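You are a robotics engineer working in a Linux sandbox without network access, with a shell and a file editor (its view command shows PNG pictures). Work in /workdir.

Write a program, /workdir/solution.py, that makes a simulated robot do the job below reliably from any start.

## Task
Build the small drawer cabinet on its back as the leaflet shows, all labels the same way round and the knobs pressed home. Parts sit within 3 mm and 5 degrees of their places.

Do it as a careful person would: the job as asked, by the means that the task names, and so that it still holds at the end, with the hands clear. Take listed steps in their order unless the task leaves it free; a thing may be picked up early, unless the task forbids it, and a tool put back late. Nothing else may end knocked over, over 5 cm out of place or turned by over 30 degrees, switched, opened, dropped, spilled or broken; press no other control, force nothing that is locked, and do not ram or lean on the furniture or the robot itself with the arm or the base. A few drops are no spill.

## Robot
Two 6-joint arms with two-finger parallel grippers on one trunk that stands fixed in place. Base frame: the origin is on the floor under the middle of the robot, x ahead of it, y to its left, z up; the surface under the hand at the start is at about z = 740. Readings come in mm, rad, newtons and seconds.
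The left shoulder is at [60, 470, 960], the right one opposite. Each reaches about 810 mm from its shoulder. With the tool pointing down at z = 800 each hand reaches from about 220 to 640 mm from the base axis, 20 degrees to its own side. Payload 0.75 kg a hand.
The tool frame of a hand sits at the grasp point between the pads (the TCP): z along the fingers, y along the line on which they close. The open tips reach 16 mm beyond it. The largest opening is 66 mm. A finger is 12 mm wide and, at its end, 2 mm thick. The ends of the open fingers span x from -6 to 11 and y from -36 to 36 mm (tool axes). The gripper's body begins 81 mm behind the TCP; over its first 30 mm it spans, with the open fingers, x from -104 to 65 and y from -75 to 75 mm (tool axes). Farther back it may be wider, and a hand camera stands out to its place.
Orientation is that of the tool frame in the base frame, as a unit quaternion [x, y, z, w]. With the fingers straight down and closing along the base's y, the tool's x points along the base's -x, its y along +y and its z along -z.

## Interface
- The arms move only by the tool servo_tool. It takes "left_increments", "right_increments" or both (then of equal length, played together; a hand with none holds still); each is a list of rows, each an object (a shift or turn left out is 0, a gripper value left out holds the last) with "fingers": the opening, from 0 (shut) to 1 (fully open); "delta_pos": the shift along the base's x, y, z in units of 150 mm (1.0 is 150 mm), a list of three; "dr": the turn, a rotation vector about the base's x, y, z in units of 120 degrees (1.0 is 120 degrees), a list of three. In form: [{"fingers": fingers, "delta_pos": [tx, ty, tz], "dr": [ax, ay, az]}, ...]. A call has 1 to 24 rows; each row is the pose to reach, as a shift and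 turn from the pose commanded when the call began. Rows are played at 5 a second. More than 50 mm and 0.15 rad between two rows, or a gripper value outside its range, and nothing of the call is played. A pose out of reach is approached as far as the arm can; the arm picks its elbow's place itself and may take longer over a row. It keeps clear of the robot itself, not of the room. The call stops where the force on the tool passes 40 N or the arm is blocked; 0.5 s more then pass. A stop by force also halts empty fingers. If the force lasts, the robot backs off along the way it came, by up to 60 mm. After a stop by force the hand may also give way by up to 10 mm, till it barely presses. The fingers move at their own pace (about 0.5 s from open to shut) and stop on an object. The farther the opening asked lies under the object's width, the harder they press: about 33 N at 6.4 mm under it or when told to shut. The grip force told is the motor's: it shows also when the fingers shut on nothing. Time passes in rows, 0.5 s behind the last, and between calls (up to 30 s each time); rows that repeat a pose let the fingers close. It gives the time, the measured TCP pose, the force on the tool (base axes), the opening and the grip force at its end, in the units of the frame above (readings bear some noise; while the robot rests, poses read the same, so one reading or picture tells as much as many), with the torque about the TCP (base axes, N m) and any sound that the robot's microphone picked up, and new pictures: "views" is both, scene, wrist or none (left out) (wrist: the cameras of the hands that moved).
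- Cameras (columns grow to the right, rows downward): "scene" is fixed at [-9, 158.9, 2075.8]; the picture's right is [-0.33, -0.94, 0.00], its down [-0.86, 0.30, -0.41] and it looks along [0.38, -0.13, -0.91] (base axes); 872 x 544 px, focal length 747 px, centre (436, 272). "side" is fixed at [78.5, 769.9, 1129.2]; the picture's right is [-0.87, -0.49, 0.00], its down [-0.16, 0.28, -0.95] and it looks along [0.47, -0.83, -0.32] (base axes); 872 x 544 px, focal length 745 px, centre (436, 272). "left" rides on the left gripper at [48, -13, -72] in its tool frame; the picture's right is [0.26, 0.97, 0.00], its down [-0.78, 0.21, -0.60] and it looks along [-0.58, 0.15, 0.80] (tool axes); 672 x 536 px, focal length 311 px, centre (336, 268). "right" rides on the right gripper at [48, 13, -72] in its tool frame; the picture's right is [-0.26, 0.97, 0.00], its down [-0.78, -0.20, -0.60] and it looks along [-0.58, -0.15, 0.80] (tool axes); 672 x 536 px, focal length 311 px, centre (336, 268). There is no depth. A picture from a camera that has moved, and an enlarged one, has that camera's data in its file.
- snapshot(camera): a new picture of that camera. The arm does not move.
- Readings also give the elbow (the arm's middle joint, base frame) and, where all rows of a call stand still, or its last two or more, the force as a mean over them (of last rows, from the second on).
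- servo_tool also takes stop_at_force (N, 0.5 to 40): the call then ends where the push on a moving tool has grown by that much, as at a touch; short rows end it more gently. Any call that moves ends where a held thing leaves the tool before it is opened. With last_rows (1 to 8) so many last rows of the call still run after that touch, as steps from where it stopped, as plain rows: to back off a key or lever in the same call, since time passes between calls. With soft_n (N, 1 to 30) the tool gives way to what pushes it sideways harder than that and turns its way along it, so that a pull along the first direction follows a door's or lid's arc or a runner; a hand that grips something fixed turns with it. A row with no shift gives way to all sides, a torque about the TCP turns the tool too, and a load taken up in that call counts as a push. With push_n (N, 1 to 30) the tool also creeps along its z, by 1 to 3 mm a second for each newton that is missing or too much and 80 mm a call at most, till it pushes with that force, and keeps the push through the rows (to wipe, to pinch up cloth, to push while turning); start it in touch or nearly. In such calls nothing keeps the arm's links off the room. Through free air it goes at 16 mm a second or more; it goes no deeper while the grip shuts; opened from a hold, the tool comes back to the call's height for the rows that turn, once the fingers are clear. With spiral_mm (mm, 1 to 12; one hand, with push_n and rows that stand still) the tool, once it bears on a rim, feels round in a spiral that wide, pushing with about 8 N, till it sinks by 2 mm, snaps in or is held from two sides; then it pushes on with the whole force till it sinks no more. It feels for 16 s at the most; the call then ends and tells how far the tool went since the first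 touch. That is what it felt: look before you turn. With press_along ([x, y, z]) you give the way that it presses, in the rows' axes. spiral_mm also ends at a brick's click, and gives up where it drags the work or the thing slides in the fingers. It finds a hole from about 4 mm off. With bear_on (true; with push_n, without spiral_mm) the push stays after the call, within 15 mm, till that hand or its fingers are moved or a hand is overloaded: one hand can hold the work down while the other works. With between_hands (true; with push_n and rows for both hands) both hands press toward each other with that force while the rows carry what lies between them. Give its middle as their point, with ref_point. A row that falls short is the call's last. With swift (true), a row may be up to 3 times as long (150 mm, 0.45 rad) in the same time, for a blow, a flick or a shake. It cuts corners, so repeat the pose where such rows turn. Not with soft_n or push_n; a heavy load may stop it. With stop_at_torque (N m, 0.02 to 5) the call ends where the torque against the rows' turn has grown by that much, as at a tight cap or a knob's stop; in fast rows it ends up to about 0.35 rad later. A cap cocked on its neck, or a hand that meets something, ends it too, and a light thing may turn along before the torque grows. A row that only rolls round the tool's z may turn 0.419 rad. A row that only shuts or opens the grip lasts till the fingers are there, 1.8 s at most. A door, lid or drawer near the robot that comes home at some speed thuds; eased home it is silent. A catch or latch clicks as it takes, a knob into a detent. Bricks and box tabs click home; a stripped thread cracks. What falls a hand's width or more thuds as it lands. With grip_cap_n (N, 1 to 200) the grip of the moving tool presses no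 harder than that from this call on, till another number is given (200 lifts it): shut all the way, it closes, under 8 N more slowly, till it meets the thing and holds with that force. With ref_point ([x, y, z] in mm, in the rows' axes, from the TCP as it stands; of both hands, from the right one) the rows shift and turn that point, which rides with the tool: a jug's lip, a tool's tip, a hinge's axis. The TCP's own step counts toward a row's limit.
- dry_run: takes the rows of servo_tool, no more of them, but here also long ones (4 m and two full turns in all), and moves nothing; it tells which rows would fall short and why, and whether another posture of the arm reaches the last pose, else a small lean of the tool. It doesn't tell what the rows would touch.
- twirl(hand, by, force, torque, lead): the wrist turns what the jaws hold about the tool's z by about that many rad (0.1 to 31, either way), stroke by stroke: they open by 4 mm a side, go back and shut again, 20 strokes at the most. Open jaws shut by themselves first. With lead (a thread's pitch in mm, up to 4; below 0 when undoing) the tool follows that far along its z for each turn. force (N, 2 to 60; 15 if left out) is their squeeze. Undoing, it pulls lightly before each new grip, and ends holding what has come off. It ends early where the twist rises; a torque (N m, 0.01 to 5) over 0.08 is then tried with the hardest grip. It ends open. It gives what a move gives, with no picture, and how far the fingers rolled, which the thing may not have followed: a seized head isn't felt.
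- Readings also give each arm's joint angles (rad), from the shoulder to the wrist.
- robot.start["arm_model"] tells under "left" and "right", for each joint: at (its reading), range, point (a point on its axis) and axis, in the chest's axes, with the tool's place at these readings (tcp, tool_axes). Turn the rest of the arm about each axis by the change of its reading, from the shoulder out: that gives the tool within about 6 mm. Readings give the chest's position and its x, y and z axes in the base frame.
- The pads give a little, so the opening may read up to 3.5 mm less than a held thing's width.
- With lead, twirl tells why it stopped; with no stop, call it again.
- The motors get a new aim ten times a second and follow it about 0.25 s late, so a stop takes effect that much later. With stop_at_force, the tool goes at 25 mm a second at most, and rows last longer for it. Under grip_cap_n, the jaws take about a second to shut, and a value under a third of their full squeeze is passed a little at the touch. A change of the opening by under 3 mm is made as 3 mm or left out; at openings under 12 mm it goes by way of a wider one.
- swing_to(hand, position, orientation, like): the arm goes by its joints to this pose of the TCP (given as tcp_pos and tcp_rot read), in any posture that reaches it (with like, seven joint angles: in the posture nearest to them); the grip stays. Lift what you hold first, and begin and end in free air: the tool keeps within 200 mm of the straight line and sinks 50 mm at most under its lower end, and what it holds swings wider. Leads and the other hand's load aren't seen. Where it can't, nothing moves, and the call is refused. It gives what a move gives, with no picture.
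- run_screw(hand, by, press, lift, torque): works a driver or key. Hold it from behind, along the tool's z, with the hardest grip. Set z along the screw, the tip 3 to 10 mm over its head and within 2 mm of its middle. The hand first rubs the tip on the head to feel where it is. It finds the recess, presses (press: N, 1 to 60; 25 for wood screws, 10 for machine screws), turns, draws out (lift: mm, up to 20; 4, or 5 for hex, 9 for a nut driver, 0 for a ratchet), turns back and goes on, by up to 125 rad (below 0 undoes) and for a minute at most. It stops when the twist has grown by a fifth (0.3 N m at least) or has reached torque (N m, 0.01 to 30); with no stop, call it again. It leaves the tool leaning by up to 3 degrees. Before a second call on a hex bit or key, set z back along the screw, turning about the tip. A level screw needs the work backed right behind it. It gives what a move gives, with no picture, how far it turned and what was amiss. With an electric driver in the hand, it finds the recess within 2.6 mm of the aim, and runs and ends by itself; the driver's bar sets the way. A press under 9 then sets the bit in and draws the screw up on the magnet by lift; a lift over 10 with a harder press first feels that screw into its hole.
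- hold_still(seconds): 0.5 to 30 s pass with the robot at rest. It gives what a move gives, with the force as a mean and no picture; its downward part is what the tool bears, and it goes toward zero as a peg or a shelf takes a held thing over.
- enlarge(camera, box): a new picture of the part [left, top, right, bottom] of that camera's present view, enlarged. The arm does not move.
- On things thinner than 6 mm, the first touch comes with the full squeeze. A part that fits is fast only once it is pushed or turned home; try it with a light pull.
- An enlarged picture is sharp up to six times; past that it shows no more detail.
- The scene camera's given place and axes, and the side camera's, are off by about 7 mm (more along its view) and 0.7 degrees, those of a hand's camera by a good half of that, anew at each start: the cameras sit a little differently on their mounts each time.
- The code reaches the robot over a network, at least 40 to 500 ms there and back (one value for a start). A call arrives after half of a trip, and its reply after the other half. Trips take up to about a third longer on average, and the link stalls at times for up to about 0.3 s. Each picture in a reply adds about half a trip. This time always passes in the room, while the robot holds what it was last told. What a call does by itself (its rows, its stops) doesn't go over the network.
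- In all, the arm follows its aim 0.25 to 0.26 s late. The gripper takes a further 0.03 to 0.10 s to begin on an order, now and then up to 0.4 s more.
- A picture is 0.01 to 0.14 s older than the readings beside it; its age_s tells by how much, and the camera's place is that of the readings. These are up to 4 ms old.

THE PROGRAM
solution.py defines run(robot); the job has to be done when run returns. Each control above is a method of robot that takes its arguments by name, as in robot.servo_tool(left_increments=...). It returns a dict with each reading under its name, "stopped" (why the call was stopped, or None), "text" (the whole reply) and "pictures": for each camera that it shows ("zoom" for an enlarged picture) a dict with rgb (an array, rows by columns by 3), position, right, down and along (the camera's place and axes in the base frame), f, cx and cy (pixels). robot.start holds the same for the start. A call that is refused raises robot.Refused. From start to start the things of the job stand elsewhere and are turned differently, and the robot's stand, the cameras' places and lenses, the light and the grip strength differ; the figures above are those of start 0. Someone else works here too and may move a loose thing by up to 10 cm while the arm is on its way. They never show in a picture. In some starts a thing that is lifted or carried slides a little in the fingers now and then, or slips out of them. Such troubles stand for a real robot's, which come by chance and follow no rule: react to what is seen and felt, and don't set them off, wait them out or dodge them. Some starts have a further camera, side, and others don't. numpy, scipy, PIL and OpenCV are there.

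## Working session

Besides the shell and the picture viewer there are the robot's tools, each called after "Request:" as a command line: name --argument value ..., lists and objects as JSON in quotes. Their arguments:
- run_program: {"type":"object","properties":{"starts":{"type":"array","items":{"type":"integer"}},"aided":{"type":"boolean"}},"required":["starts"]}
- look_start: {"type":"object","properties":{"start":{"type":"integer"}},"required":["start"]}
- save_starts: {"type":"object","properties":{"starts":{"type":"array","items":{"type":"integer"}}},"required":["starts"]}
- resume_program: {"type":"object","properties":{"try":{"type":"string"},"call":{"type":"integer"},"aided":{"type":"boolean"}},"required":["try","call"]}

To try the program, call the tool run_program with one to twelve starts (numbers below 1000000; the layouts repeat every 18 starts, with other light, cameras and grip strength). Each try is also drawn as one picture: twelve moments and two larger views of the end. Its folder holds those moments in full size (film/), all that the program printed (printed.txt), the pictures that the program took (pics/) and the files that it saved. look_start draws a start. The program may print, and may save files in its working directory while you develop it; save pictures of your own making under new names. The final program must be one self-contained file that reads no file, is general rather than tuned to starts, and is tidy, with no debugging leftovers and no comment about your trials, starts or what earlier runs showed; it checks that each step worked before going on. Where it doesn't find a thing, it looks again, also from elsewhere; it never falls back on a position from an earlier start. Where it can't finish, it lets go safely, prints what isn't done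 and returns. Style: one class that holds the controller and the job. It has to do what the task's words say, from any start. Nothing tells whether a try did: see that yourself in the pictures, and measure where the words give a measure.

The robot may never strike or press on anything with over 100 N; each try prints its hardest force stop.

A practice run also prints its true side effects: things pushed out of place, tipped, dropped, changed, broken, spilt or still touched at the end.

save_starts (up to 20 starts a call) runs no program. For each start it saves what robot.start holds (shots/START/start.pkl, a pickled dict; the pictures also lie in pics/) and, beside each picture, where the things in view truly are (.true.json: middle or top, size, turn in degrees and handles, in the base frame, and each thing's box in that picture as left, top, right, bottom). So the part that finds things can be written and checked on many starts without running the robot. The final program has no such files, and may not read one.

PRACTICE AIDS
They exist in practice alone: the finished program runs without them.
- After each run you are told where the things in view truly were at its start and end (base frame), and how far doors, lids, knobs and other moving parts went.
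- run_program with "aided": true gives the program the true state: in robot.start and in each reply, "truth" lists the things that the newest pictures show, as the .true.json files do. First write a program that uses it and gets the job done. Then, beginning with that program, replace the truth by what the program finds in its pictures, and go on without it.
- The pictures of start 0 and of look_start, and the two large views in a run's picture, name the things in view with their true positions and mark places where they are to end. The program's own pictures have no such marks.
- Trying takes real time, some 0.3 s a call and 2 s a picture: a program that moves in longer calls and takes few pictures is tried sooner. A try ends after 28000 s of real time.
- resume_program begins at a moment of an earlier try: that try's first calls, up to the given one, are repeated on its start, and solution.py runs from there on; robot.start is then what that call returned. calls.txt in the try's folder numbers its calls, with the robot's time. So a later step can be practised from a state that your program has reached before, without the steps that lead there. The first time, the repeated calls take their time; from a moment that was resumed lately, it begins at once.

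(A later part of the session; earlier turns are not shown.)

```bash
cd /workdir && cat p/d_see.py
```

```text
    # ------------------------------------------------------------------------ pictures

    @staticmethod
    def camera_pose(picture):
        axes = np.column_stack([picture["right"], picture["down"], picture["along"]])
        return pose(spin(unspin(axes)), picture["position"])

    @staticmethod
    def lens(picture):
        return np.array([[picture["f"], 0, picture["cx"] - 0.5], [0, picture["f"], picture["cy"] - 0.5], [0, 0, 1]])

    @staticmethod
    def project(lens, camera, points):
        rays = apply(inv(camera), points) @ lens.T
        return rays[..., :2] / np.maximum(rays[..., 2:], 1.0)

    def shoot(self, arm, points=None):
        """A view from the arm's camera, enlarged around these points if any are given."""
        share = 1.0
        if points is not None:
            pixels = np.clip(self.project(arm.lens, arm.tool.local @ arm.mount, points), 0, arm.frame)
            share = max(((np.ptp(pixels, axis=0) + 30) / arm.frame).max(), 0.25)
        if share < 0.85:
            size = arm.frame * share
            corner = np.clip((pixels.min(0) + pixels.max(0) - size) / 2, 0, arm.frame - size)
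            box = np.r_[corner, corner + size].astype(int).tolist()
            picture = self.robot.enlarge(camera=arm.name, box=box)["pictures"]["zoom"]
        else:
            picture = self.robot.snapshot(camera=arm.name)["pictures"][arm.name]
        told = self.inverse(arm, self.camera_pose(picture) @ inv(arm.told_mount))
        arm.q = told + arm.offsets
        arm.tool.local = self.tool_at(arm, arm.q)
        lens = self.lens(picture)
        zoom = lens[0, 0] / arm.lens[0, 0]
        rgb = np.asarray(picture["rgb"], np.uint8)
        arms = [np.delete(self.arm_boxes(arm, arm.q), -4, 0), self.arm_boxes(self.other(arm), self.other(arm).q)]
        return self.node(arm.tool.local @ arm.mount, arm=arm, rgb=rgb, lens=lens, zoom=zoom, told=told,
                         hands={a.name: a.tool.local for a in self.arms},
                         smooth=cv2.GaussianBlur(rgb.astype(np.float32), (0, 0), 0.7),
                         screens=grown(np.concatenate(arms), 1.0))

    def look(self, arm, points, azimuths=range(0, 360, 30), elevations=(55, 70, 85), distances=(220, 280),
             cost=None, share=0.8):
        """Takes the hand's camera to where it sees most of these points, and returns its view."""
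        centre = (points.min(0) + points.max(0)) / 2
        azimuth, elevation, distance, roll = grid(azimuths, elevations, distances, range(0, 360, 20))
        cameras = (flat(*centre, azimuth) @ turn(Y, 90 - elevation) @ shift(z=distance)
                   @ turn(X, 180) @ turn(Z, roll) @ turn(X, -19))
        qs = self.angles(arm, cameras @ inv(arm.mount))
        pixels = self.project(arm.lens, cameras, points)
        framed = ((pixels > 12) & (pixels < arm.frame - 12)).all(-1)
        costs = (abs(qs - arm.q) * (1, 1, 1, 0.5, 0.5, 0.25)).sum(1) if cost is None else cost(qs, cameras)
        costs = costs + 3 * (1 - framed.mean(1)) - 0.5 * self.ease(arm, qs)
        options = np.nonzero((self.ease(arm, qs) > 0.05) & (framed.mean(1) >= share))[0]
        options = options[np.argsort(costs[options])][:1500]
        solid = [self.world(t) @ t.shape.solid for t in self.things]
        solid.append(self.arm_boxes(self.other(arm), self.other(arm).q))
        ranked = []
        for some in np.array_split(options, len(options) // 50 + 1):
            if len(ranked) >= 25 or not len(some):
                break
            for k in some[self.clearance(arm, qs[some]) > 20]:
                screens = np.concatenate(solid + [np.delete(self.arm_boxes(arm, qs[k]), -4, 0)])
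                seen = (framed[k] & ~hidden(at(cameras[k]), points, screens)).mean()
                if seen >= share:
                    ranked.append((costs[k] - 3 * seen, k))
        for _, k in sorted(ranked)[:3]:
            path = self.route(arm, qs[k])
            if path is not None:
                self.travel(arm, qs[k], path)
                return self.shoot(arm)
        return None

    # ------------------------------------------------------------------------ fitting edges

    def edge_samples(self, view, thing, screens, width):
        """Searches the picture across each visible bit of the thing's edges."""
        camera, shape, T = self.world(view), thing.shape, self.world(thing, view)
        points = apply(T, shape.points)
        pixels = self.project(view.lens, camera, points)
        keep = np.nonzero(((pixels > 3) & (pixels < np.array(view.rgb.shape[1::-1]) - 4)).all(1))[0]
        keep = keep[~hidden(at(camera), points[keep], screens)]
        if not len(keep):
            return None
        points, pixels = points[keep], pixels[keep]
        along, bright = (self.project(view.lens, camera, points + 0.1 * d[keep] @ T[:3, :3].T) - pixels
                         for d in (shape.along, shape.bright))
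        along /= norm(along)[:, None] + 1e-12
        across = along[:, ::-1] * (1, -1)
        sign = np.sign((bright * across).sum(1))[:, None]
        steps = np.arange(-width - 1, width + 2)
        profile = 0
        for aside in (-1.5, 0, 1.5):
            line = (pixels[:, None] + steps[:, None] * across[:, None] + aside * along[:, None]).astype(np.float32)
            profile = profile + cv2.remap(view.smooth, line, None, cv2.INTER_LINEAR, borderMode=cv2.BORDER_REPLICATE)
        slope = (profile[:, 2:] - profile[:, :-2]) / 6
        slope = np.where(sign != 0, np.maximum(slope.mean(2) * sign, 0), np.sqrt((slope ** 2).mean(2)))
        before, after = np.roll(slope, 1, 1), np.roll(slope, -1, 1)
        peak = (slope >= before) & (slope > after) & (slope > 2.5)
        peak[:, [0, -1]] = False
        place = steps[1:-1] + peak * 0.5 * (before - after) / np.minimum(before - 2 * slope + after, -1e-6)
        index = np.arange(2 * width + 1)
        lower = np.maximum.accumulate(np.where(peak, index, -999), 1)
        upper = np.minimum.accumulate(np.where(peak, index, 999)[:, ::-1], 1)[:, ::-1]
        nearest = np.clip(np.where(index - lower <= upper - index, lower, upper), 0, 2 * width)
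        local = apply(inv(camera), points)
        pull = np.c_[across, -(across * local[:, :2]).sum(1) / local[:, 2]] * view.lens[0, 0] / local[:, 2:]
        return Record(view=view, thing=thing, index=keep, points=points, pull=pull @ camera[:3, :3].T,
                      place=np.take_along_axis(place, nearest, 1),
                      weight=np.take_along_axis(peak * slope / (slope + 10), nearest, 1))

    def fit(self, views, things, free, rounds=NEAR, hiding=None):
        """Moves the free nodes, given with their freedoms, until the things' edges match the views.

        Leaves in each thing the share of its visible edges that match, and returns the information matrix.
        """
        priors = [node.local for node, _ in free]
        sigma = np.concatenate([s for _, s in free])
        stiffness = np.diag(sigma ** -2.0)
        everything = {id(t): t for t in [*(self.things if hiding is None else hiding), *things]}.values()
        for thing in things:
            thing.match, thing.shown = 0.0, 0
        for width, guesses, spread, tolerances in rounds:
            found = []
            for view in views:
                screens = np.concatenate([self.world(t, view) @ t.shape.solid for t in everything] + [view.screens])
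                found += [s for s in (self.edge_samples(view, t, screens, width) for t in things) if s]
            if not found:
                return stiffness
            J = np.vstack([np.hstack([
                (self.rides_on(s.thing, node) - self.rides_on(s.view, node))
                * np.hstack([s.pull @ T[:3, :3], np.cross(s.points - at(T), s.pull) @ T[:3, :3]])
                for node, T in ((n, self.world(n, s.view)) for n, _ in free)]) for s in found])
            place, weight = np.vstack([s.place for s in found]), np.vstack([s.weight for s in found])
            prior = np.concatenate([untwist(inv(node.local) @ p) for (node, _), p in zip(free, priors)])
            x = self.random.normal(size=(guesses, len(sigma))) * sigma * spread * (np.arange(guesses) > 0)[:, None]
            for tolerance in tolerances + (None,):
                moved = x @ J.T
                cell = np.arange(len(J)), np.clip(np.rint(moved).astype(int) + width, 0, 2 * width)
                miss, strength = place[cell] - moved, weight[cell]
                if tolerance:
                    w = strength * np.maximum(0, 1 - (miss / tolerance) ** 2) ** 2 / (tolerance ** 2 / 4 + 0.25)
                    information = np.array([(J.T * row) @ J for row in w]) + stiffness
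                    x = x + np.linalg.solve(information, ((w * miss) @ J + (prior - x) @ stiffness)[..., None])[..., 0]
            agreement = strength * np.maximum(0, 1 - (miss / tolerances[-1]) ** 2)
            best = (agreement.sum(1) - 0.5 * (((x - prior) / sigma) ** 2).sum(1)).argmax()
            for (node, _), six in zip(free, x[best].reshape(-1, 6)):
                node.local = node.local @ twist(six)
        owners = np.concatenate([[id(s.thing)] * len(s.points) for s in found])
        for thing in things:
            hits = agreement[best][owners == id(thing)] > 0.1
            thing.match, thing.shown = hits.sum() / max(len(hits), 1), len(hits)
        return information[best]

    # ------------------------------------------------------------------------ searching

    def veiled(self, view, image, screens):
        """The image with what these boxes cover marked as unknown."""
        height, width = image.shape[:2]
        v, u = grid(np.arange(0, height, 4) + 1.5, np.arange(0, width, 4) + 1.5)
        camera = self.world(view)
        far = apply(camera, 900 * np.c_[u, v, np.ones(len(u))] @ np.linalg.inv(view.lens).T)
        mask = hidden(at(camera), far, screens).reshape(-(-height // 4), -1).repeat(4, 0).repeat(4, 1)
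        mask = cv2.dilate(mask[:height, :width].astype(np.uint8), np.ones((5, 5), np.uint8))
        return np.where(mask, np.nan, image).astype(np.float32)

    def brightness(self, view, blur):
        red = cv2.GaussianBlur(view.smooth[..., 0], (0, 0), blur * view.zoom)
        return self.veiled(view, 2.5 * np.log(red + 10), view.screens)

    @staticmethod
    def hues(view):
        red, green, blue = np.log(np.moveaxis(view.smooth, -1, 0) + 5)
        return np.dstack([red - green, blue - green, green])

    def tinted(self, views, name, things=(), blur=1.0):
        """For each view, where it shows this colour (0 to 1). What the robot or these things cover is unknown."""
        images = []
        for view in views:
            hues = self.hues(view) - view.arm.table_hue
            inside = [(np.minimum(hues - bounds[::2], bounds[1::2] - hues) / (0.06, 0.06, 0.15)).min(-1)
                      for bounds in np.array(TINTS[name], np.float32)]
            image = cv2.GaussianBlur(np.clip(np.max(inside, 0) + 0.5, 0, 1), (0, 0), blur)
            covers = [self.world(t, view) @ t.shape.hull for t in things]
            images.append(self.veiled(view, image, np.concatenate([view.screens] + covers)))
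        return images

    def share(self, views, images, points):
        """For each point, the images' mean value, drawn toward zero where few views show it."""
        values = np.array([self.lookup(v, image, pose(place=points), np.zeros(3)[None])[:, 0] for v, image in zip(views, images)])
        return np.nansum(values, 0) / (np.isfinite(values).sum(0) + 0.5)

    def lookup(self, view, image, poses, points):
        """The image's values where the points of each pose appear."""
        cameras = (view.lens @ (inv(self.world(view)) @ poses)[:, :3]).astype(np.float32)
        rays = (cameras.reshape(-1, 4) @ np.c_[points, np.ones(len(points))].T.astype(np.float32))
        rays = rays.reshape(len(poses), 3, -1)
        depth = np.maximum(rays[:, 2], 1)
        return cv2.remap(image, rays[:, 0] / depth, rays[:, 1] / depth, cv2.INTER_NEAREST, borderValue=np.nan)

    def contrast(self, views, images, poses, pairs):
        """For each pose, how much brighter the first point of each pair is than the second (-1 to 1)."""
        total = np.zeros(len(poses))
        for view, image in zip(views, images):
            for k in range(0, len(poses), 8000):
                values = self.lookup(view, image, poses[k:k + 8000], pairs.reshape(-1, 3))
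                total[k:k + 8000] += np.nansum(np.clip(values[:, ::2] - values[:, 1::2], -1, 1), 1)
        return total / len(pairs) / len(views)

    def climb(self, score, T, sigma, rounds=7, count=200):
        """Improves a pose by random steps that shrink."""
        for k in range(rounds):
            steps = self.random.normal(size=(count, 6)) * sigma * 0.7 ** k
            steps[0] = 0
            values = score(T @ twist(steps))
            T = T @ twist(steps[values.argmax()])
        return T, values.max()

    def peaks(self, score, poses, sigma, wanted, **options):
        """The best few distinct poses, improved, with their scores, best first."""
        values, found = score(poses), []
        for _ in range(wanted):
            best = poses[values.argmax()]
            values[(norm(at(poses) - at(best)) < 25) & (norm((poses - best)[:, :3, 0]) < 0.4)] = -np.inf
            found.append(self.climb(score, best, sigma, **options))
        return sorted(found, key=lambda f: -f[1])
```

```bash
cd /workdir && cat p/e_find.py
```

```text
    # ------------------------------------------------------------------------ calibration

    def search_board(self, view):
        """Poses at which the board may lie in this view, best first."""
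        pairs = [((x, s * 92, 12), (x, s * 107, 12)) for x in range(-80, 81, 16) for s in (-1, 1)]
        for y, s in zip(*grid(range(-80, 81, 20), (-1, 1))):
            pairs += [((s * 106, y, 12), (s * 119, y, 12)), ((s * 84, y, 12), (s * GROOVE_X, y, 12))]
        pairs, images = np.array(pairs, float), [self.brightness(view, 2.5)]
        x, y, angle = grid(range(250, 680, 8), range(-280, 220, 8), range(0, 180, 6))
        found = self.peaks(lambda poses: self.contrast([view], images, poses, pairs),
                           flat(x, y, TABLE, angle), freedom(6, 0.04, 8), 4)
        return [T for T, _ in found]

    @staticmethod
    def weights(information):
        spread = 0.25 * np.linalg.inv(information) + np.diag(freedom(0.3, 0.0012) ** 2)
        return np.linalg.inv(np.linalg.cholesky(spread))

    def sight_fingertips(self, arm, views):
        """Measures the camera's pose against the open fingers, the only things that stay dark in all views."""
        view = self.node(arm.mount, lens=arm.lens, rgb=views[0].rgb, screens=np.zeros((0, 4, 4)),
                         smooth=np.percentile([v.smooth for v in views], 80, axis=0).astype(np.float32))
        tips = self.node(np.eye(4), shape=FINGERTIPS)
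        information = self.fit([view], [tips], [(view, freedom(4, 0.008, 8))], WIDE)
        if tips.match > 0.6:
            arm.tips_sighting = Record(seen=view.local, weights=self.weights(information))
            if self.solve_calibration() is None:
                arm.tips_sighting = None

    def sight_board(self, arm, view, guesses, rounds):
        """Measures the camera's pose against the board, as one more fact for the calibration."""
        best, kept = None, self.board.local
        for T in guesses:
            self.board.local = T
            camera = view.local
            information = self.fit([view], [self.board], [(view, freedom(8, 0.03))], rounds)
            if self.board.match > 0.6 and self.board.shown > 150 and (best is None or self.board.match > best[0]):
                best = self.board.match, T, inv(T) @ view.local, information
            view.local = camera
        self.board.local = kept
        if best is None:
            return False
        _, T, seen, information = best
        if not self.sightings:
            self.board.local = flat(*at(T)[:2], TABLE, heading(T[:3, 0]))
        elif T[:3, 0] @ kept[:3, 0] < 0:
            seen = turn(Z, 180) @ seen
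        self.sightings.append(Record(arm=arm, told=view.told, seen=seen, weights=self.weights(information)))
        if self.solve_calibration() is None:
            self.sightings.pop()
            return False
        return True

    def solve_calibration(self):
        """Finds each arm's joint offsets, camera mount and base, and the board, from all sightings."""
        sigma = np.tile(np.r_[OFFSET_SPREAD, freedom(2.5, 0.005, 5), freedom(2, 0.004, 3, 0.006)], 2)
        board = self.board.local

        def unpack(x, arm):
            offsets, mount, base = (x[3:] * sigma).reshape(2, 3, 6)[int(arm is self.right)]
            about = pose(place=arm.shoulder)
            return offsets, arm.told_mount @ twist(mount), about @ twist(base) @ inv(about)

        def misfit(x):
            out = [x[3:]]
            for arm in self.arms:
                own = [s for s in self.sightings if s.arm is arm]
                if own:
                    offsets, mount, base = unpack(x, arm)
                    cameras = base @ self.forward(arm, np.array([s.told for s in own]) + offsets) @ mount
                    seen = board @ flat(x[0], x[1], 0, x[2]) @ np.array([s.seen for s in own])
                    out += [s.weights @ e for s, e in zip(own, untwist(inv(seen) @ cameras))]
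                    if arm.tips_sighting:
                        out.append(arm.tips_sighting.weights @ untwist(inv(arm.tips_sighting.seen) @ mount))
            return np.concatenate(out)

        x = least_squares(misfit, np.zeros(39), max_nfev=30).x
        if abs(misfit(x)).max() > 6:
            return None
        self.board.local = board @ flat(x[0], x[1], 0, x[2])
        for arm in self.arms:
            told, aim = arm.q - arm.offsets, arm.aim - arm.offsets
            arm.offsets, arm.mount, arm.base = unpack(x, arm)
            arm.q, arm.aim = told + arm.offsets, aim + arm.offsets
            arm.tool.local = self.tool_at(arm, arm.q)
        return misfit(x)

    def calibrate(self):
        """The arms are degrees off their readings: each looks at the board from many postures."""
        self.board = self.add_thing("board", BOARD, flat(450, -40, TABLE, 0))
        for arm in self.arms:
            self.park(self.other(arm))
            tried, seen = [], 0
            while seen < 8 and len(tried) < 16:
                points = apply(self.board.local @ shift(z=1), BOARD.points[::8])
                if tried:
                    def cost(qs, cameras):
                        return -3 * norm((qs[:, None] - np.array(tried)) * (2, 1.5, 1, 1, 1, 0.5)).min(1)
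                    view = self.look(arm, points, elevations=(45, 60, 75, 88), distances=(220, 270, 330),
                                     cost=cost, share=0.6)
                else:
                    view = self.look(arm, points, elevations=(65, 75), distances=(330,), share=0.6)
                tried.append(arm.q)
                if view and (seen and self.sight_board(arm, view, [self.board.local], WIDE)
                             or self.sight_board(arm, view, self.search_board(view), WIDE)):
                    seen += 1
                    self.album.append(view)
            if seen < 4:
                raise Setback(f"the {arm.name} camera does not find the board")
            self.sight_fingertips(arm, [view for view in self.album if view.arm is arm])
        for view in self.album:
            q = view.told + view.arm.offsets
            view.local = self.tool_at(view.arm, q) @ view.arm.mount
            view.screens[:len(view.screens) // 2] = grown(np.delete(self.arm_boxes(view.arm, q, FULL_OPENING), -4, 0), 1.0)
        for arm in self.arms:
            self.learn_table_colour(arm, [view for view in self.album if view.arm is arm])

    # ------------------------------------------------------------------------ finding things

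    def look_round(self, arm, spots, views, extent=(90, 90, 50)):
        """Adds views of these patches of the table, each from a place not used yet."""
        self.park(self.other(arm))
        for x, y in spots:
            centre = np.array([x, y, TABLE + extent[2]])

            def cost(qs, cameras):
                near = sum(np.maximum(1 - norm(at(cameras) - at(view.local)) / 130, 0) for view in views)
                ways = (at(cameras) - centre) / norm(at(cameras) - centre)[:, None]
                return 0.3 * abs(qs - arm.q).sum(1) + 3 * near - 2 * ways[:, 2]
            patch = centre + np.transpose(grid((-1, 0, 1), (-1, 0, 1), 0)) * extent
            view = self.look(arm, patch, elevations=(50, 62, 75, 88), distances=(260, 310), cost=cost, share=0.65)
            views += [view] if view else []
        return views

    def find_rack(self, views):
        """Finds the rack by the bright top edges of its panels, and tells the panels apart by their marks."""
        pairs = [((x, y, 98), (x, y + s * 11, 98)) for x, y, s in zip(*grid(range(-80, 81, 20), RACK_SLOTS, (-1, 1)))]
        pairs += [((s * 83, y, 98), (s * 103, y, 98)) for y in RACK_SLOTS for s in (-1, 1)] * 2
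        pairs, images = np.array(pairs, float), [self.brightness(view, 2.0) for view in views]
        x, y, angle = grid(range(330, 620, 12), range(80, 420, 5), range(-40, 41, 4))
        found = self.peaks(lambda poses: self.contrast(views, images, poses, pairs),
                           flat(x, y, TABLE, angle), freedom(4, 0.03, 4, 0.001), 3)
        images, wanted = [self.brightness(view, 0.3) for view in views], [SIDE] * 2 + [PLAIN] * 3 + [SLOTTED, UPRIGHT]
        for T, _ in found:
            rack = self.node(T)
            slots = [self.node(shift(y=y, z=RACK_FLOOR), rack, shape=PLAIN) for y in RACK_SLOTS]
            self.fit(views, slots, [(rack, freedom(8, 0.02, 3, 0.005))] + [(v, freedom(1, 0.003)) for v in views[1:]])
            table = []
            for slot in slots:
                options = {}
                for shape, angle in (PLAIN, 0), (SLOTTED, 0), (UPRIGHT, 0), (SIDE, 0), (SIDE, 180):
                    panel = self.node(self.world(slot) @ turn(Z, angle), shape=shape)
                    self.fit(views, [panel], [(panel, np.array([3, 0.7, 0.7, 0.01, 0.002, 0.005]))],
                             hiding=self.things + [s for s in slots if s is not slot])
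                    panel.score = 2 * panel.match + self.contrast(views, images, panel.local[None], shape.marks)[0]
                    options.setdefault(shape.kind, []).append(panel)
                table.append([max(options[shape.kind], key=lambda p: p.score) for shape in wanted])
            rows, columns = linear_sum_assignment([[-panel.score for panel in row] for row in table])
            panels = [table[r][c] for r, c in zip(rows, columns)]
            if min(panel.match for panel in panels) > 0.6:
                self.rack = self.add_thing("rack", RACK, rack.local)
                for panel in panels:
                    self.add_thing(panel.shape.kind, panel.shape, panel.local)
                return True
        return False

    def learn_table_colour(self, arm, views):
        """Round the board, the table is the least red of what the camera sees."""
        around = apply(self.board.local, BOARD.points[:200] * (1.12, 1.12, 0))
        hues = np.concatenate([self.lookup(view, self.hues(view), np.eye(4)[None], around)[0]
                               [~hidden(at(view.local), around, view.screens)] for view in views])
        hues = hues[np.isfinite(hues).all(1) & hues.any(1)]
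        arm.table_hue = np.median(hues[hues[:, 0] < np.percentile(hues[:, 0], 15) + 0.1], 0)

    @staticmethod
    def rim_pairs(half_x, half_y, inset, outset):
        """Pairs of points just inside and outside the edges of a level rectangle."""
        pairs = []
        for (along, a), (across, b) in ((X, half_x), (Y, half_y)), ((Y, half_y), (X, half_x)):
            for k, s in zip(*grid(np.linspace(-a, a, 4 * int(a ** 0.35) + 3)[1::2], (-1, 1))):
                pairs.append((k * along + s * max(b - inset, 0) * across, k * along + s * (b + outset) * across))
        return np.array(pairs)

    def try_drawer(self, shape, T, views, paint, table, others):
        """Fits a drawer to the views from this pose on, and scores how well its edges and colours agree."""
        trial = self.node(T, shape=shape, score=0.0)
        self.fit(views, [trial], [(trial, freedom(4, 0.04))], hiding=others)
        hits = shown = 0
        for view, painted, bare in zip(views, paint, table):
            own = self.node(trial.local, shape=shape)
            self.fit([view], [own], [(own, freedom(1.5, 0.005))], FINE, others)
            hits, shown = hits + own.match * own.shown, shown + own.shown
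            for points, image in (shape.painted, 2 * painted - 1), (shape.bare, -painted - bare):
                seen = ~hidden(at(view.local), apply(own.local, points), own.local @ shape.solid)
                trial.score += 2 * np.nansum(self.lookup(view, image, own.local[None], points)[0, seen])
        trial.match, trial.shown, trial.score = hits / max(shown, 1), shown, trial.score + hits - 0.55 * shown
        return trial

    def find_drawer(self, shape, colour, views, area):
        """Finds the face of the coloured front that is on top, then the way of lying that agrees best."""
        a, others = shape.size[0] / 2, self.things
        veiled = [t for t in others if t.shape.kind not in ("tray", "leaflet")]
        paint, table = (self.tinted(views, name, veiled) for name in (colour, "table"))
        xs, ys, found = np.arange(area[0], area[1], 5.0), np.arange(area[2], area[3], 5.0), []
        for half_x, half_y, height, faces in [
                (a, 23.5, 88, [shift(z=88)]),
                (a, 3, 47, [shift(0, s * 23.5, 85) @ turn(X, -90 * s) for s in (-1, 1)]),
                (3, 23.5, 2 * a, [shift(s * a, 0, 85) @ turn(Y, 90 * s) for s in (-1, 1)])]:
            faces = [face @ turn(Z, angle) for face in faces for angle in (0, 180)]
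            z, x, y = grid(TABLE + height + np.array([0, TRAY_TOP]), xs, ys)
            votes = self.share(views, paint, np.c_[x, y, z])
            for leaflet in self.loose("leaflet"):
                behind, aside, _ = apply(inv(leaflet.local), np.c_[x, y, z]).T
                votes[(behind > -15) & (abs(aside) < 260)] = 0
            votes = cv2.blur(votes.reshape(-1, len(ys)), (5, 5))
            poses = shift(x, y, z)[np.argsort(-votes, None)[:800], None] @ turn(Z, np.arange(0, 180, 10))
            pairs = self.rim_pairs(half_x, half_y, 5, 9)
            peaks = self.peaks(lambda some: self.contrast(views, paint, some, pairs), poses.reshape(-1, 4, 4),
                               freedom(7, 0.06, 4), 3)
            found += [(score, T, faces) for T, score in peaks]
        top = max(score for score, _, _ in found)
        trials = [(self.try_drawer(shape, T @ inv(face), views, paint, table, others), face, faces)
                  for score, T, faces in sorted(found, key=lambda f: -f[0])[:4] for face in faces if score >= 0.6 * top]
        if not trials:
            return None
        best, face, faces = max(trials, key=lambda t: t[0].score)
        best, second, *_ = sorted((self.try_drawer(shape, best.local @ face @ inv(f), views, paint, table, others)
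                                   for f in faces), key=lambda t: -t.score)
        best.lead = best.score - second.score
        return best

    def find_tray(self, views):
        images = self.tinted(views, "tray", self.things, 2.0)
        pairs = self.rim_pairs(150, 125, 8, 10) + TRAY_TOP * Z
        x, y, angle = grid(range(360, 620, 10), range(-440, -200, 10), range(-15, 16, 5))
        (T, _), = self.peaks(lambda poses: self.contrast(views, images, poses, pairs), flat(x, y, TABLE, angle),
                             freedom(6, 0.03, 0.01, 1e-5), 1)
        tray = self.node(T, shape=TRAY)
        self.fit(views, [tray], [(tray, freedom(5, 0.02, 0.5, 0.001))])
        return tray

    def find_leaflet(self, views):
        images = self.tinted(views, "paper", self.things, 2.0)
        pairs = [((0, y, 8), (0, y, -10)) for y in range(-200, 201, 25)]
        pairs += [((0, s * 202, z), (0, s * 222, z)) for z in range(10, 200, 20) for s in (-1, 1)]
        pairs = apply(turn(Y, 30), np.reshape(pairs, (-1, 3)))
        x, y, angle = grid(range(520, 800, 8), range(-160, 200, 10), range(-24, 25, 4))
        (T, _), = self.peaks(lambda poses: self.contrast(views, images, poses, pairs.reshape(-1, 2, 3)),
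                             flat(x, y, TABLE, angle), freedom(6, 0.03, 0.01, 1e-5), 1)
        leaflet = self.node(T @ turn(Y, 30), shape=LEAFLET)
        self.fit(views, [leaflet], [(leaflet, freedom(4, 0.01))])
        return leaflet

    def find_table_edge(self, views):
        """The x of the table's front edge."""
        xs, ys = np.arange(130.0, 400, 4), np.arange(-300.0, 300, 20)
        images = self.tinted(views, "table", self.things)
        shares = self.share(views, images, np.transpose(grid(xs, ys, TABLE))).reshape(len(xs), -1).mean(1)
        return xs[np.convolve(shares, np.repeat([1, -1], 5), "valid").argmax() + 5] - 2

    def floor(self, places):
        """The height of what a thing would rest on at these places."""
        on_tray = (abs(apply(inv(self.tray.local), places)[:, :2]) < TRAY.size[:2] / 2).all(1)
        return TABLE + TRAY_TOP * on_tray

    def paleness(self, view, knob=None):
        """An image in which bare wood stands out from the table and the tray; known things but this knob are veiled."""
        hues = self.hues(view) - view.arm.table_hue
        covers = [self.world(t, view) @ t.shape.hull for t in self.things if t.shape is not TRAY and t is not knob]
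        return self.veiled(view, hues[..., 2] + 2 * np.minimum(hues[..., 0], 0.3), np.concatenate([view.screens] + covers))

    def knob_likeness(self, view, image, centre):
        """A function that tells for poses near this place how well a knob's outline agrees with the image, or None."""
        across, eye = np.transpose(grid(np.arange(-21, 22, 1.2), np.arange(-21, 22, 1.2))), at(view.local)
        across = across[norm(across) < 21]
        points = centre + across @ np.linalg.svd((centre - eye)[None])[2][1:]
        values = self.lookup(view, image, np.eye(4)[None], points)[0]
        shown = np.isfinite(values)
        if shown[norm(across) < 12].mean() < 0.9 or shown.mean() < 0.65:
            return None
        rays, values = points[shown] - eye, values[shown] - values[shown].mean()
        low, high, radius = KNOB_SLICES.T.astype(np.float32)[..., None, None]

        def likeness(poses):
            x, y, z = np.moveaxis(apply(inv(poses), eye), -1, 0).astype(np.float32)
            a, b, c = np.moveaxis(rays @ poses[:, :3, :3], -1, 0).astype(np.float32)
            level = a * a + b * b + 1e-3
            nearest = z - c * (x * a + y * b) / level
            beyond = np.maximum(np.maximum(low - nearest, nearest - high), 0)
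            away = np.sqrt((x * b - y * a) ** 2 / level + beyond ** 2 * (level / (c * c + 1e-3)))
            mask = np.clip((radius - away)[4 * int(poses[0, 2, 2] > 0.99):].max(0) / 1.2 + 0.5, 0, 1)
            return mask @ values / (norm(mask - mask.mean(1, keepdims=True)) * np.hypot(norm(values), 2.5) + 1e-6)
        return likeness

    def fit_knob(self, views, images, place, standing):
        """A knob's pose near this place, from the view that shows it best from above, and its likeness in up to three."""
        rest = shift(z=TRAY_TOP - 6) if standing else shift(z=self.floor(place[None])[0] - TABLE) @ KNOB_LYING
        centre = np.r_[place[:2], TABLE + apply(rest, 16 * Z)[0, 2]]
        ways, fits = np.array([at(view.local) - centre for view in views]), []
        x, y, angle = grid(range(-6, 7, 3), range(-6, 7, 3), [0] if standing else range(0, 360, 30))
        for k in np.argsort(norm(ways) ** 4 / ways[:, 2] ** 3):
            likeness = len(fits) < 3 and self.knob_likeness(views[k], images[k], centre)
            if likeness:
                guesses = fits[0][0] @ shift(x, y)[angle == 0] if fits else flat(place[0] + x, place[1] + y, TABLE, angle)
                fits.append(self.peaks(lambda poses: likeness(poses @ rest), guesses,
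                                       freedom(2, 0 if standing else 0.2, 0, 0), 1 if standing or fits else 2, count=40)[0])
        if not fits:
            return np.eye(4), 0.0
        return fits[0][0] @ rest, sum(score for _, score in fits) / (len(fits) + 0.1 * (len(views) > len(fits) == 1))

    def find_standing_knobs(self, views):
        images = [self.paleness(view) for view in views]
        found = [self.fit_knob(views, images, hole, True) for hole in apply(self.tray.local, TRAY_HOLES)]
        return [T for T, likeness in found if likeness > 0.5]

    def find_lying_knobs(self, views, area):
        """Poses at which knobs seem to lie, likeliest first."""
        images = [self.paleness(view) for view in views]
        places = np.transpose(grid(np.arange(area[0], area[1], 4.0), np.arange(area[2], area[3], 4.0), TABLE + 12))
        ways, votes, shown = apply(turn(Z, np.arange(0, 360, 45)), X)[:, 0], 0, 0
        for view, image in zip(views, images):
            values = np.vstack([self.lookup(view, image, pose(place=some), np.vstack([3 * ways[::2], 21 * ways]))
                                for some in np.array_split(places, len(places) // 30000 + 1)])
            rise = values[:, :4].min(1) - np.sort(np.nan_to_num(values[:, 4:], nan=0), 1)[:, -3]
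            votes, shown = votes + np.clip(np.nan_to_num(rise), 0, 0.6), shown + np.isfinite(rise)
        votes, found = votes / (shown + 0.7), []
        while len(found) < 8 and votes.max() > 0.15:
            place = places[votes.argmax()]
            found.append(self.fit_knob(views, images, place, False))
            votes[norm(places[:, :2] - place[:2]) < 28] = 0
        return [T for T, likeness in sorted(found, key=lambda f: -f[1]) if likeness > 0.55]
```

```bash
cd /workdir && cat p/f_hand.py
```

```text
    # ------------------------------------------------------------------------ taking hold

    def access(self, arm, thing, grips, poses=None, gone=()):
        """For each grip, the arm's ease and the hand's room in taking the thing up, where it is or at these poses."""
        tools = grips.cant @ grips.poses
        starts = (self.world(thing) if poses is None else poses[:, None]) @ tools
        back, others = shift(z=-APPROACH), self.obstacles(skip=[thing, *gone])
        qs = self.angles(arm, np.array([starts, starts @ back, shift(z=0 if thing is self.board else 40) @ starts]))
        ease, hand = self.ease(arm, qs).min(0), self.hand_boxes(grips.opening)
        own = np.minimum(gap(tools[:, None] @ (PALM if thing is self.board else hand), thing.shape.solid),
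                         gap((tools @ back)[:, None] @ self.hand_boxes(FULL_OPENING), thing.shape.hull) - 2)
        room = np.where(ease > 0, own, 0)
        for boxes_of in (lambda some: self.arm_boxes(arm, qs[0][some], grips.opening),
                         lambda some: (starts[some] @ shift(z=-25))[:, None] @ hand,
                         lambda some: grown(self.arm_boxes(arm, qs[1][some], FULL_OPENING), 2)):
            some = room > 1.5
            if some.any():
                room[some] = np.minimum(room[some], gap(boxes_of(some), others, 8.0))
        return np.where(room > 1.5, ease, -1), room

    def plan_grip(self, arm, thing, grips, ways, costs=0.0):
        """The best grip for taking the thing through one of these lists of poses, or None."""
        ease, room = self.access(arm, thing, grips)
        usable, others = np.nonzero(ease > 0)[0], self.obstacles(skip=[thing])
        if not len(usable) or not len(ways):
            return None

        def postures(ways, grip_poses):
            tools = ways @ grip_poses
            return self.angles(arm, np.concatenate([tools, tools[..., -1:, :, :] @ shift(z=-RETREAT)], -3))
        ways = np.asarray(ways)
        ease = np.minimum(ease[usable], np.transpose([self.ease(arm, postures(ways, T)).min(-1) for T in grips.poses[usable]]))
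        merit = (np.where(ease > 0, 2 * np.minimum(ease, 0.6) + 0.3 * ease, -np.inf) - np.reshape(costs, (-1, 1))
                 + 0.1 * room[usable] - grips.cost[usable])
        best = Record(merit=-np.inf)
        for batch in np.array_split(np.argsort(-merit, None), merit.size // 40 + 1)[:150]:
            w, g = np.unravel_index(batch, merit.shape)
            if merit[w[0], g[0]] <= best.merit:
                break
            qs = postures(ways[w], grips.poses[usable[g], None]).reshape(-1, 6)
            room = gap(self.arm_boxes(arm, qs, grips.opening), others, 8.0).reshape(len(w), -1).min(1)
            values = np.where(room > 1.5, merit[w, g] + 0.1 * (room - 8), -np.inf)
            k = values.argmax()
            if values[k] > best.merit:
                best = Record(**vars(grips), arm=arm, thing=thing, pose=grips.poses[usable[g[k]]], way=w[k],
                              merit=values[k], ease=ease[w[k], g[k]])
        return best if best.merit > -np.inf else None

    @staticmethod
    def best_of(plans):
        return max((plan for plan in plans if plan), key=lambda plan: plan.merit, default=None)

    def refit(self, view, thing):
        """Corrects a loose thing's pose from a near view. Tells whether it is there."""
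        before = thing.local
        if thing.shape is KNOB:
            thing.local, thing.match = self.fit_knob([view], [self.paleness(view, thing)], apply(before, 12 * Z)[0],
                                                     before[2, 2] > 0.99)
        else:
            for rounds, mm in (NEAR, 3), (WIDE, 6):
                thing.local = before
                self.fit([view], [thing], [(thing, freedom(mm, mm / 300, 2, 0.005))], rounds)
                if thing.match >= 0.75:
                    break
        if thing.match < 0.6:
            thing.local = before
        return thing.match >= 0.6

    def take(self, grip):
        arm, thing = grip.arm, grip.thing
        arm.fingers = FULL_OPENING
        self.travel(arm, self.angles(arm, self.world(thing) @ grip.cant @ grip.pose @ shift(z=-APPROACH)))
        if not self.refit(self.shoot(arm), thing):
            raise Setback(f"the {thing.name} is not where it was")
        T = self.world(thing) @ grip.cant @ grip.pose
        near = T @ shift(z=-grip.near)
        self.glide(arm, near, fingers=grip.opening)
        self.settle(arm, near, tolerance=grip.tolerance)
        self.glide(arm, shift(z=-grip.sink) @ T, stride=4, free=False)
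        if norm(at(arm.tool.local) - at(T)) > 4 + grip.sink:
            raise Setback(f"the fingers do not get round the {thing.name}")
        miss = twist(untwist(inv(arm.tool.local) @ T) * (1, 0, 1, 0, 1, 0))
        arm.grip = grip
        self.set_fingers(arm, 0)
        if not self.grips_it(arm):
            raise Setback(f"the fingers missed the {thing.name}")
        arm.held, thing.parent, thing.local = thing, arm.tool, miss @ inv(grip.pose)

    @staticmethod
    def grips_it(arm):
        return max(arm.grip.width - 4.5, 1.5) < arm.opening < arm.grip.width + 3

    def carry(self, arm, *poses, **options):
        """Moves the held thing along straight lines through these poses."""
        return self.glide(arm, *(T @ inv(arm.held.local) for T in poses), **options)

    def displace(self, arm, vector, **options):
        """Shifts the tool by this much, or as far as the arm reaches."""
        poses = pose(place=np.linspace(0, vector, 9)) @ arm.tool.local
        ease = self.ease(arm, self.angles(arm, poses))
        reached = np.cumprod(ease > min(ease[0] - 0.02, -0.1)).sum()
        self.glide(arm, poses[reached - 1], **options)

    def lift(self, arm, height, **options):
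        self.displace(arm, height * Z, **options)

    def draw_back(self, arm, **options):
        self.displace(arm, -RETREAT * arm.tool.local[:3, 2], **options)

    def let_go(self, arm, parent=None):
        self.attach(arm.held, parent)
        arm.held = None
        self.set_fingers(arm, arm.grip.opening - 1)
        self.draw_back(arm)

    def bring(self, arm, T):
        """Carries the held thing through free air to this pose, arriving from above."""
        goals = self.angles(arm, shift(z=np.array([15, 8, 0])) @ T @ inv(arm.held.local))
        self.travel(arm, next((q for q in goals if self.ease(arm, q) > 0), goals[-1]))
        self.carry(arm, T, stride=3)

    # ------------------------------------------------------------------------ measuring at the cabinet

    def cabinet(self):
        return [t for t in self.things if self.rides_on(t, self.board) and t.shape is not KNOB]

    def find_cabinet(self, view):
        """Corrects the board's pose from a view, as that hand's camera has it."""
        before = self.board.local
        for rounds, mm in (NEAR, 3), (WIDE, 10):
            self.board.local = before
            self.fit([view], self.cabinet(), [(self.board, freedom(mm, mm / 300, 1, 0.002))], rounds)
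            if sum(t.shown * (t.match - 0.6) for t in self.cabinet()) >= 0:
                return
        self.board.local = before
        raise Setback("the cabinet is not where it was")

    def views_of(self, arm, points, count, **options):
        """Views of these points from directions that differ, each placed against the cabinet, and their close-ups."""
        centre, views, close_ups = points.mean(0), [], []

        def cost(qs, cameras):
            ways = (at(cameras) - centre) / norm(at(cameras) - centre)[:, None]
            alike = [ways @ (at(v.local) - centre) / norm(at(v.local) - centre) for v in views]
            return 0.2 * abs(qs - arm.q).sum(1) + 6 * np.max(alike + [np.full(len(qs), 0.6)], 0)
        for _ in range(count):
            view = self.look(arm, points, azimuths=range(0, 360, 20), cost=cost, **options)
            if view:
                views.append(view)
                close_ups.append(self.shoot(arm, points))
                self.attach(close_ups[-1], view)
                self.fit([view], self.cabinet(), [(view, freedom(3, 0.008))])
        return views, close_ups

    def fit_held(self, views, thing):
        """Corrects the held thing's pose in the fingers, where it may have slid."""
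        before, trials = thing.local, []
        for rounds, free in (NEAR, freedom(2, 0.012)), (WIDE, np.array([6, 1, 6, 0.015, 0.08, 0.015])):
            thing.local = before
            self.fit(views, [thing], [(thing, free)], rounds)
            trials.append((thing.match, thing.local))
            if thing.match > 0.85:
                break
        thing.match, thing.local = max(trials, key=lambda trial: trial[0])

    def watch(self, arm, target):
        """Measures the held part against the cabinet; for a thin part the other hand's camera helps."""
        thing, view = arm.held, self.shoot(arm)
        self.find_cabinet(view)
        if thing.shape.kind == "drawer":
            return self.fit_held([view], thing)
        rim = np.array([(x, y, 0) for x in np.linspace(-1, 1, 7) for y in (-1, 1)]) * (thing.shape.size / 2 + 1.5)
        points = np.concatenate([apply(self.world(thing), np.concatenate([rim, rim + Z * 40])), apply(target, rim)])
        views, close_ups = self.views_of(self.other(arm), points, 2, elevations=(20, 30, 40, 50),
                                         distances=(200, 240, 290), share=0.4)
        self.fit_held(views or [view], thing)
        self.fit(views + close_ups, [thing] + self.cabinet(),
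                 [(thing, freedom(2, 0.008))] + [(v, freedom(1, 0.003)) for v in views], FINE)

    def misplacement(self, views, thing):
        """Measures a part in the cabinet, and tells how far its corners are from its place."""
        thing.local = thing.home
        self.fit(views, [thing], [(thing, np.array([1.5, 1, 3, 0.004, 0.02, 0.006]))])
        if thing.match < 0.5:
            return np.inf
        return norm(corners(thing.shape, thing.local) - corners(thing.shape, thing.home))[1::2].max()

    def inspect(self, arm, thing):
        """Tells whether a part that was let go sits in its place. In doubt it looks from two more sides."""
        arm.fingers = FULL_OPENING
        self.lift(arm, 40)
        view = self.shoot(arm)
        self.fit([view], [t for t in self.cabinet() if t is not thing], [(view, freedom(3, 0.008))])
        if self.misplacement([view], thing) > 2.5:
            thing.local = thing.home
            top = corners(thing.shape, self.world(thing), (1, 1, 1.05))[1::2]
            views, close_ups = self.views_of(arm, top, 2, elevations=(35, 45, 55), distances=(200, 250), share=0.7)
            if self.misplacement(views + close_ups, thing) > 3.5:
                return False
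        thing.local = thing.home if thing.shape.kind != "drawer" else thing.local
        return True

    # ------------------------------------------------------------------------ fitting parts in

    def lower_onto(self, arm, T):
        """Comes down the last bit through free air, exactly over this pose."""
        T = shift(z=-6) @ T
        self.carry(arm, T, stride=3)
        self.settle(arm, T @ inv(arm.held.local), height=3)

    def lead_in(self, arm, place, way, board):
        """Leads the held part in, corner first. Tells whether it went down all the way."""
        thing, poses = arm.held, board @ way.poses
        corner = np.r_[thing.shape.size[:2] / 2 * way.signs, place.waist]
        forces = place.steps[:, 5:] * (*way.signs, -1) @ (board @ way.home)[:3, :3].T
        aims = self.loaded(arm, poses @ inv(thing.local), apply(poses, corner)[:, 0], forces)
        self.lower_onto(arm, poses[0])
        for T, aim in zip(poses[1:], aims[1:]):
            self.glide(arm, aim, stride=4 if norm(at(T) - at(self.world(thing))) > 30 else 2, free=False)
            if (apply(self.world(thing), corner) - apply(T, corner))[0, 2] > 6:
                return False
        return (at(self.world(thing)) - at(poses[-1]))[2] < 4.5

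    def latch_in(self, arm, way, board):
        """Swings the held panel into its housings and lowers it. Tells whether it went down all the way."""
        poses = board @ way.poses
        self.lower_onto(arm, poses[0])
        for stage, stride in (poses[1:2], 3), (poses[2:5], 2), (poses[5:-1], 0.5), (poses[-1:], 4):
            self.carry(arm, *stage, stride=stride, free=False)
            if (at(self.world(arm.held)) - at(stage[-1]))[2] > 5:
                return False
        return True

    def insert(self, arm, place, way):
        """Puts the held part into its place, measuring anew for each try."""
        thing = arm.held
        for attempt in range(5):
            self.bring(arm, self.board.local @ way.poses[0])
            self.watch(arm, self.board.local @ way.home @ shift(z=9 if thing.shape is SIDE else 89))
            board = self.board.local @ shift(*self.random.normal(size=2) * 0.4 * max(attempt - 1, 0))
            self.carry(arm, board @ way.poses[0], stride=3)
            if self.latch_in(arm, way, board) if "panel" in thing.name else self.lead_in(arm, place, way, board):
                break
            self.lift(arm, (at(board @ way.poses[0]) - at(self.world(thing)))[2], stride=4, free=False)
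        else:
            raise Setback(f"the {thing.name} does not go in")
        self.let_go(arm, self.board)
        thing.home = way.home
        if not self.inspect(arm, thing):
            self.attach(thing, None)
            raise Setback(f"the {thing.name} does not sit in its place")
        thing.placed = True

    def push(self, arm, point, force, T):
        """With the tool at this pose, presses down on the point with this force."""
        self.glide(arm, self.loaded(arm, T, point, -force * Z), stride=2 if force < 3 else 3, free=False)

    def press_home(self, arm, point):
        """Presses ever harder until the knob snaps in, then eases off. Tells whether it did."""
        T, self.snapped = arm.tool.local, False
        for force in 10, 15, 19, 23, 27, 30:
            self.push(arm, point, force, T)
            if self.snapped:
                break
        self.glide(arm, T, stride=5, free=False)
        return self.snapped

    def tap(self, arm, T):
        """Sets the held knob's peg down lightly at this pose, and tells how far above it the knob stops."""
        above = shift(z=10) @ T
        self.carry(arm, shift(z=at(above)[2] - at(self.world(arm.held))[2]) @ self.world(arm.held), above, stride=2)
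        self.settle(arm, above @ inv(arm.held.local), at(arm.held.local)[None], 0.4, 2.5)
        self.push(arm, at(T), 1.5, T @ inv(arm.held.local))
        return at(self.world(arm.held))[2] - at(T)[2]

    def insert_knob(self, arm, place, way):
        """Feels the height of the drawer's front, taps about until the peg sinks into the hole, and presses."""
        knob, drawer = arm.held, next(t for t in self.things if t.name == place.drawer)
        self.bring(arm, self.board.local @ way.poses[0])
        view = self.shoot(arm)
        self.find_cabinet(view)
        close_up = self.shoot(arm, apply(self.world(drawer), CUBE * (30, 30, 10) + 92 * Z))
        self.fit([view, close_up], [drawer], [(drawer, freedom(1.5, 0.005, 0.5, 0.002))], FINE)
        hole = pose((self.board.local @ way.home)[:3, :3], apply(self.world(drawer), 82 * Z)[0])
        front = self.tap(arm, pose(place=10 * self.board.local[:3, 0]) @ hole)
        for k in range(24):
            aside = pose(place=0.62 * k ** 0.5 * apply(turn(Z, 137.5 * k), X)[0])
            if self.tap(arm, shift(z=front - 6) @ aside @ hole) < 4.4:
                break
        else:
            raise Setback(f"the knob does not find the hole of the {drawer.name}")
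        home = self.press_home(arm, at(hole))
        self.let_go(arm, drawer)
        knob.local, knob.placed = shift(z=82), True
        if not home:
            raise Setback(f"the knob of the {drawer.name} does not snap in")
```

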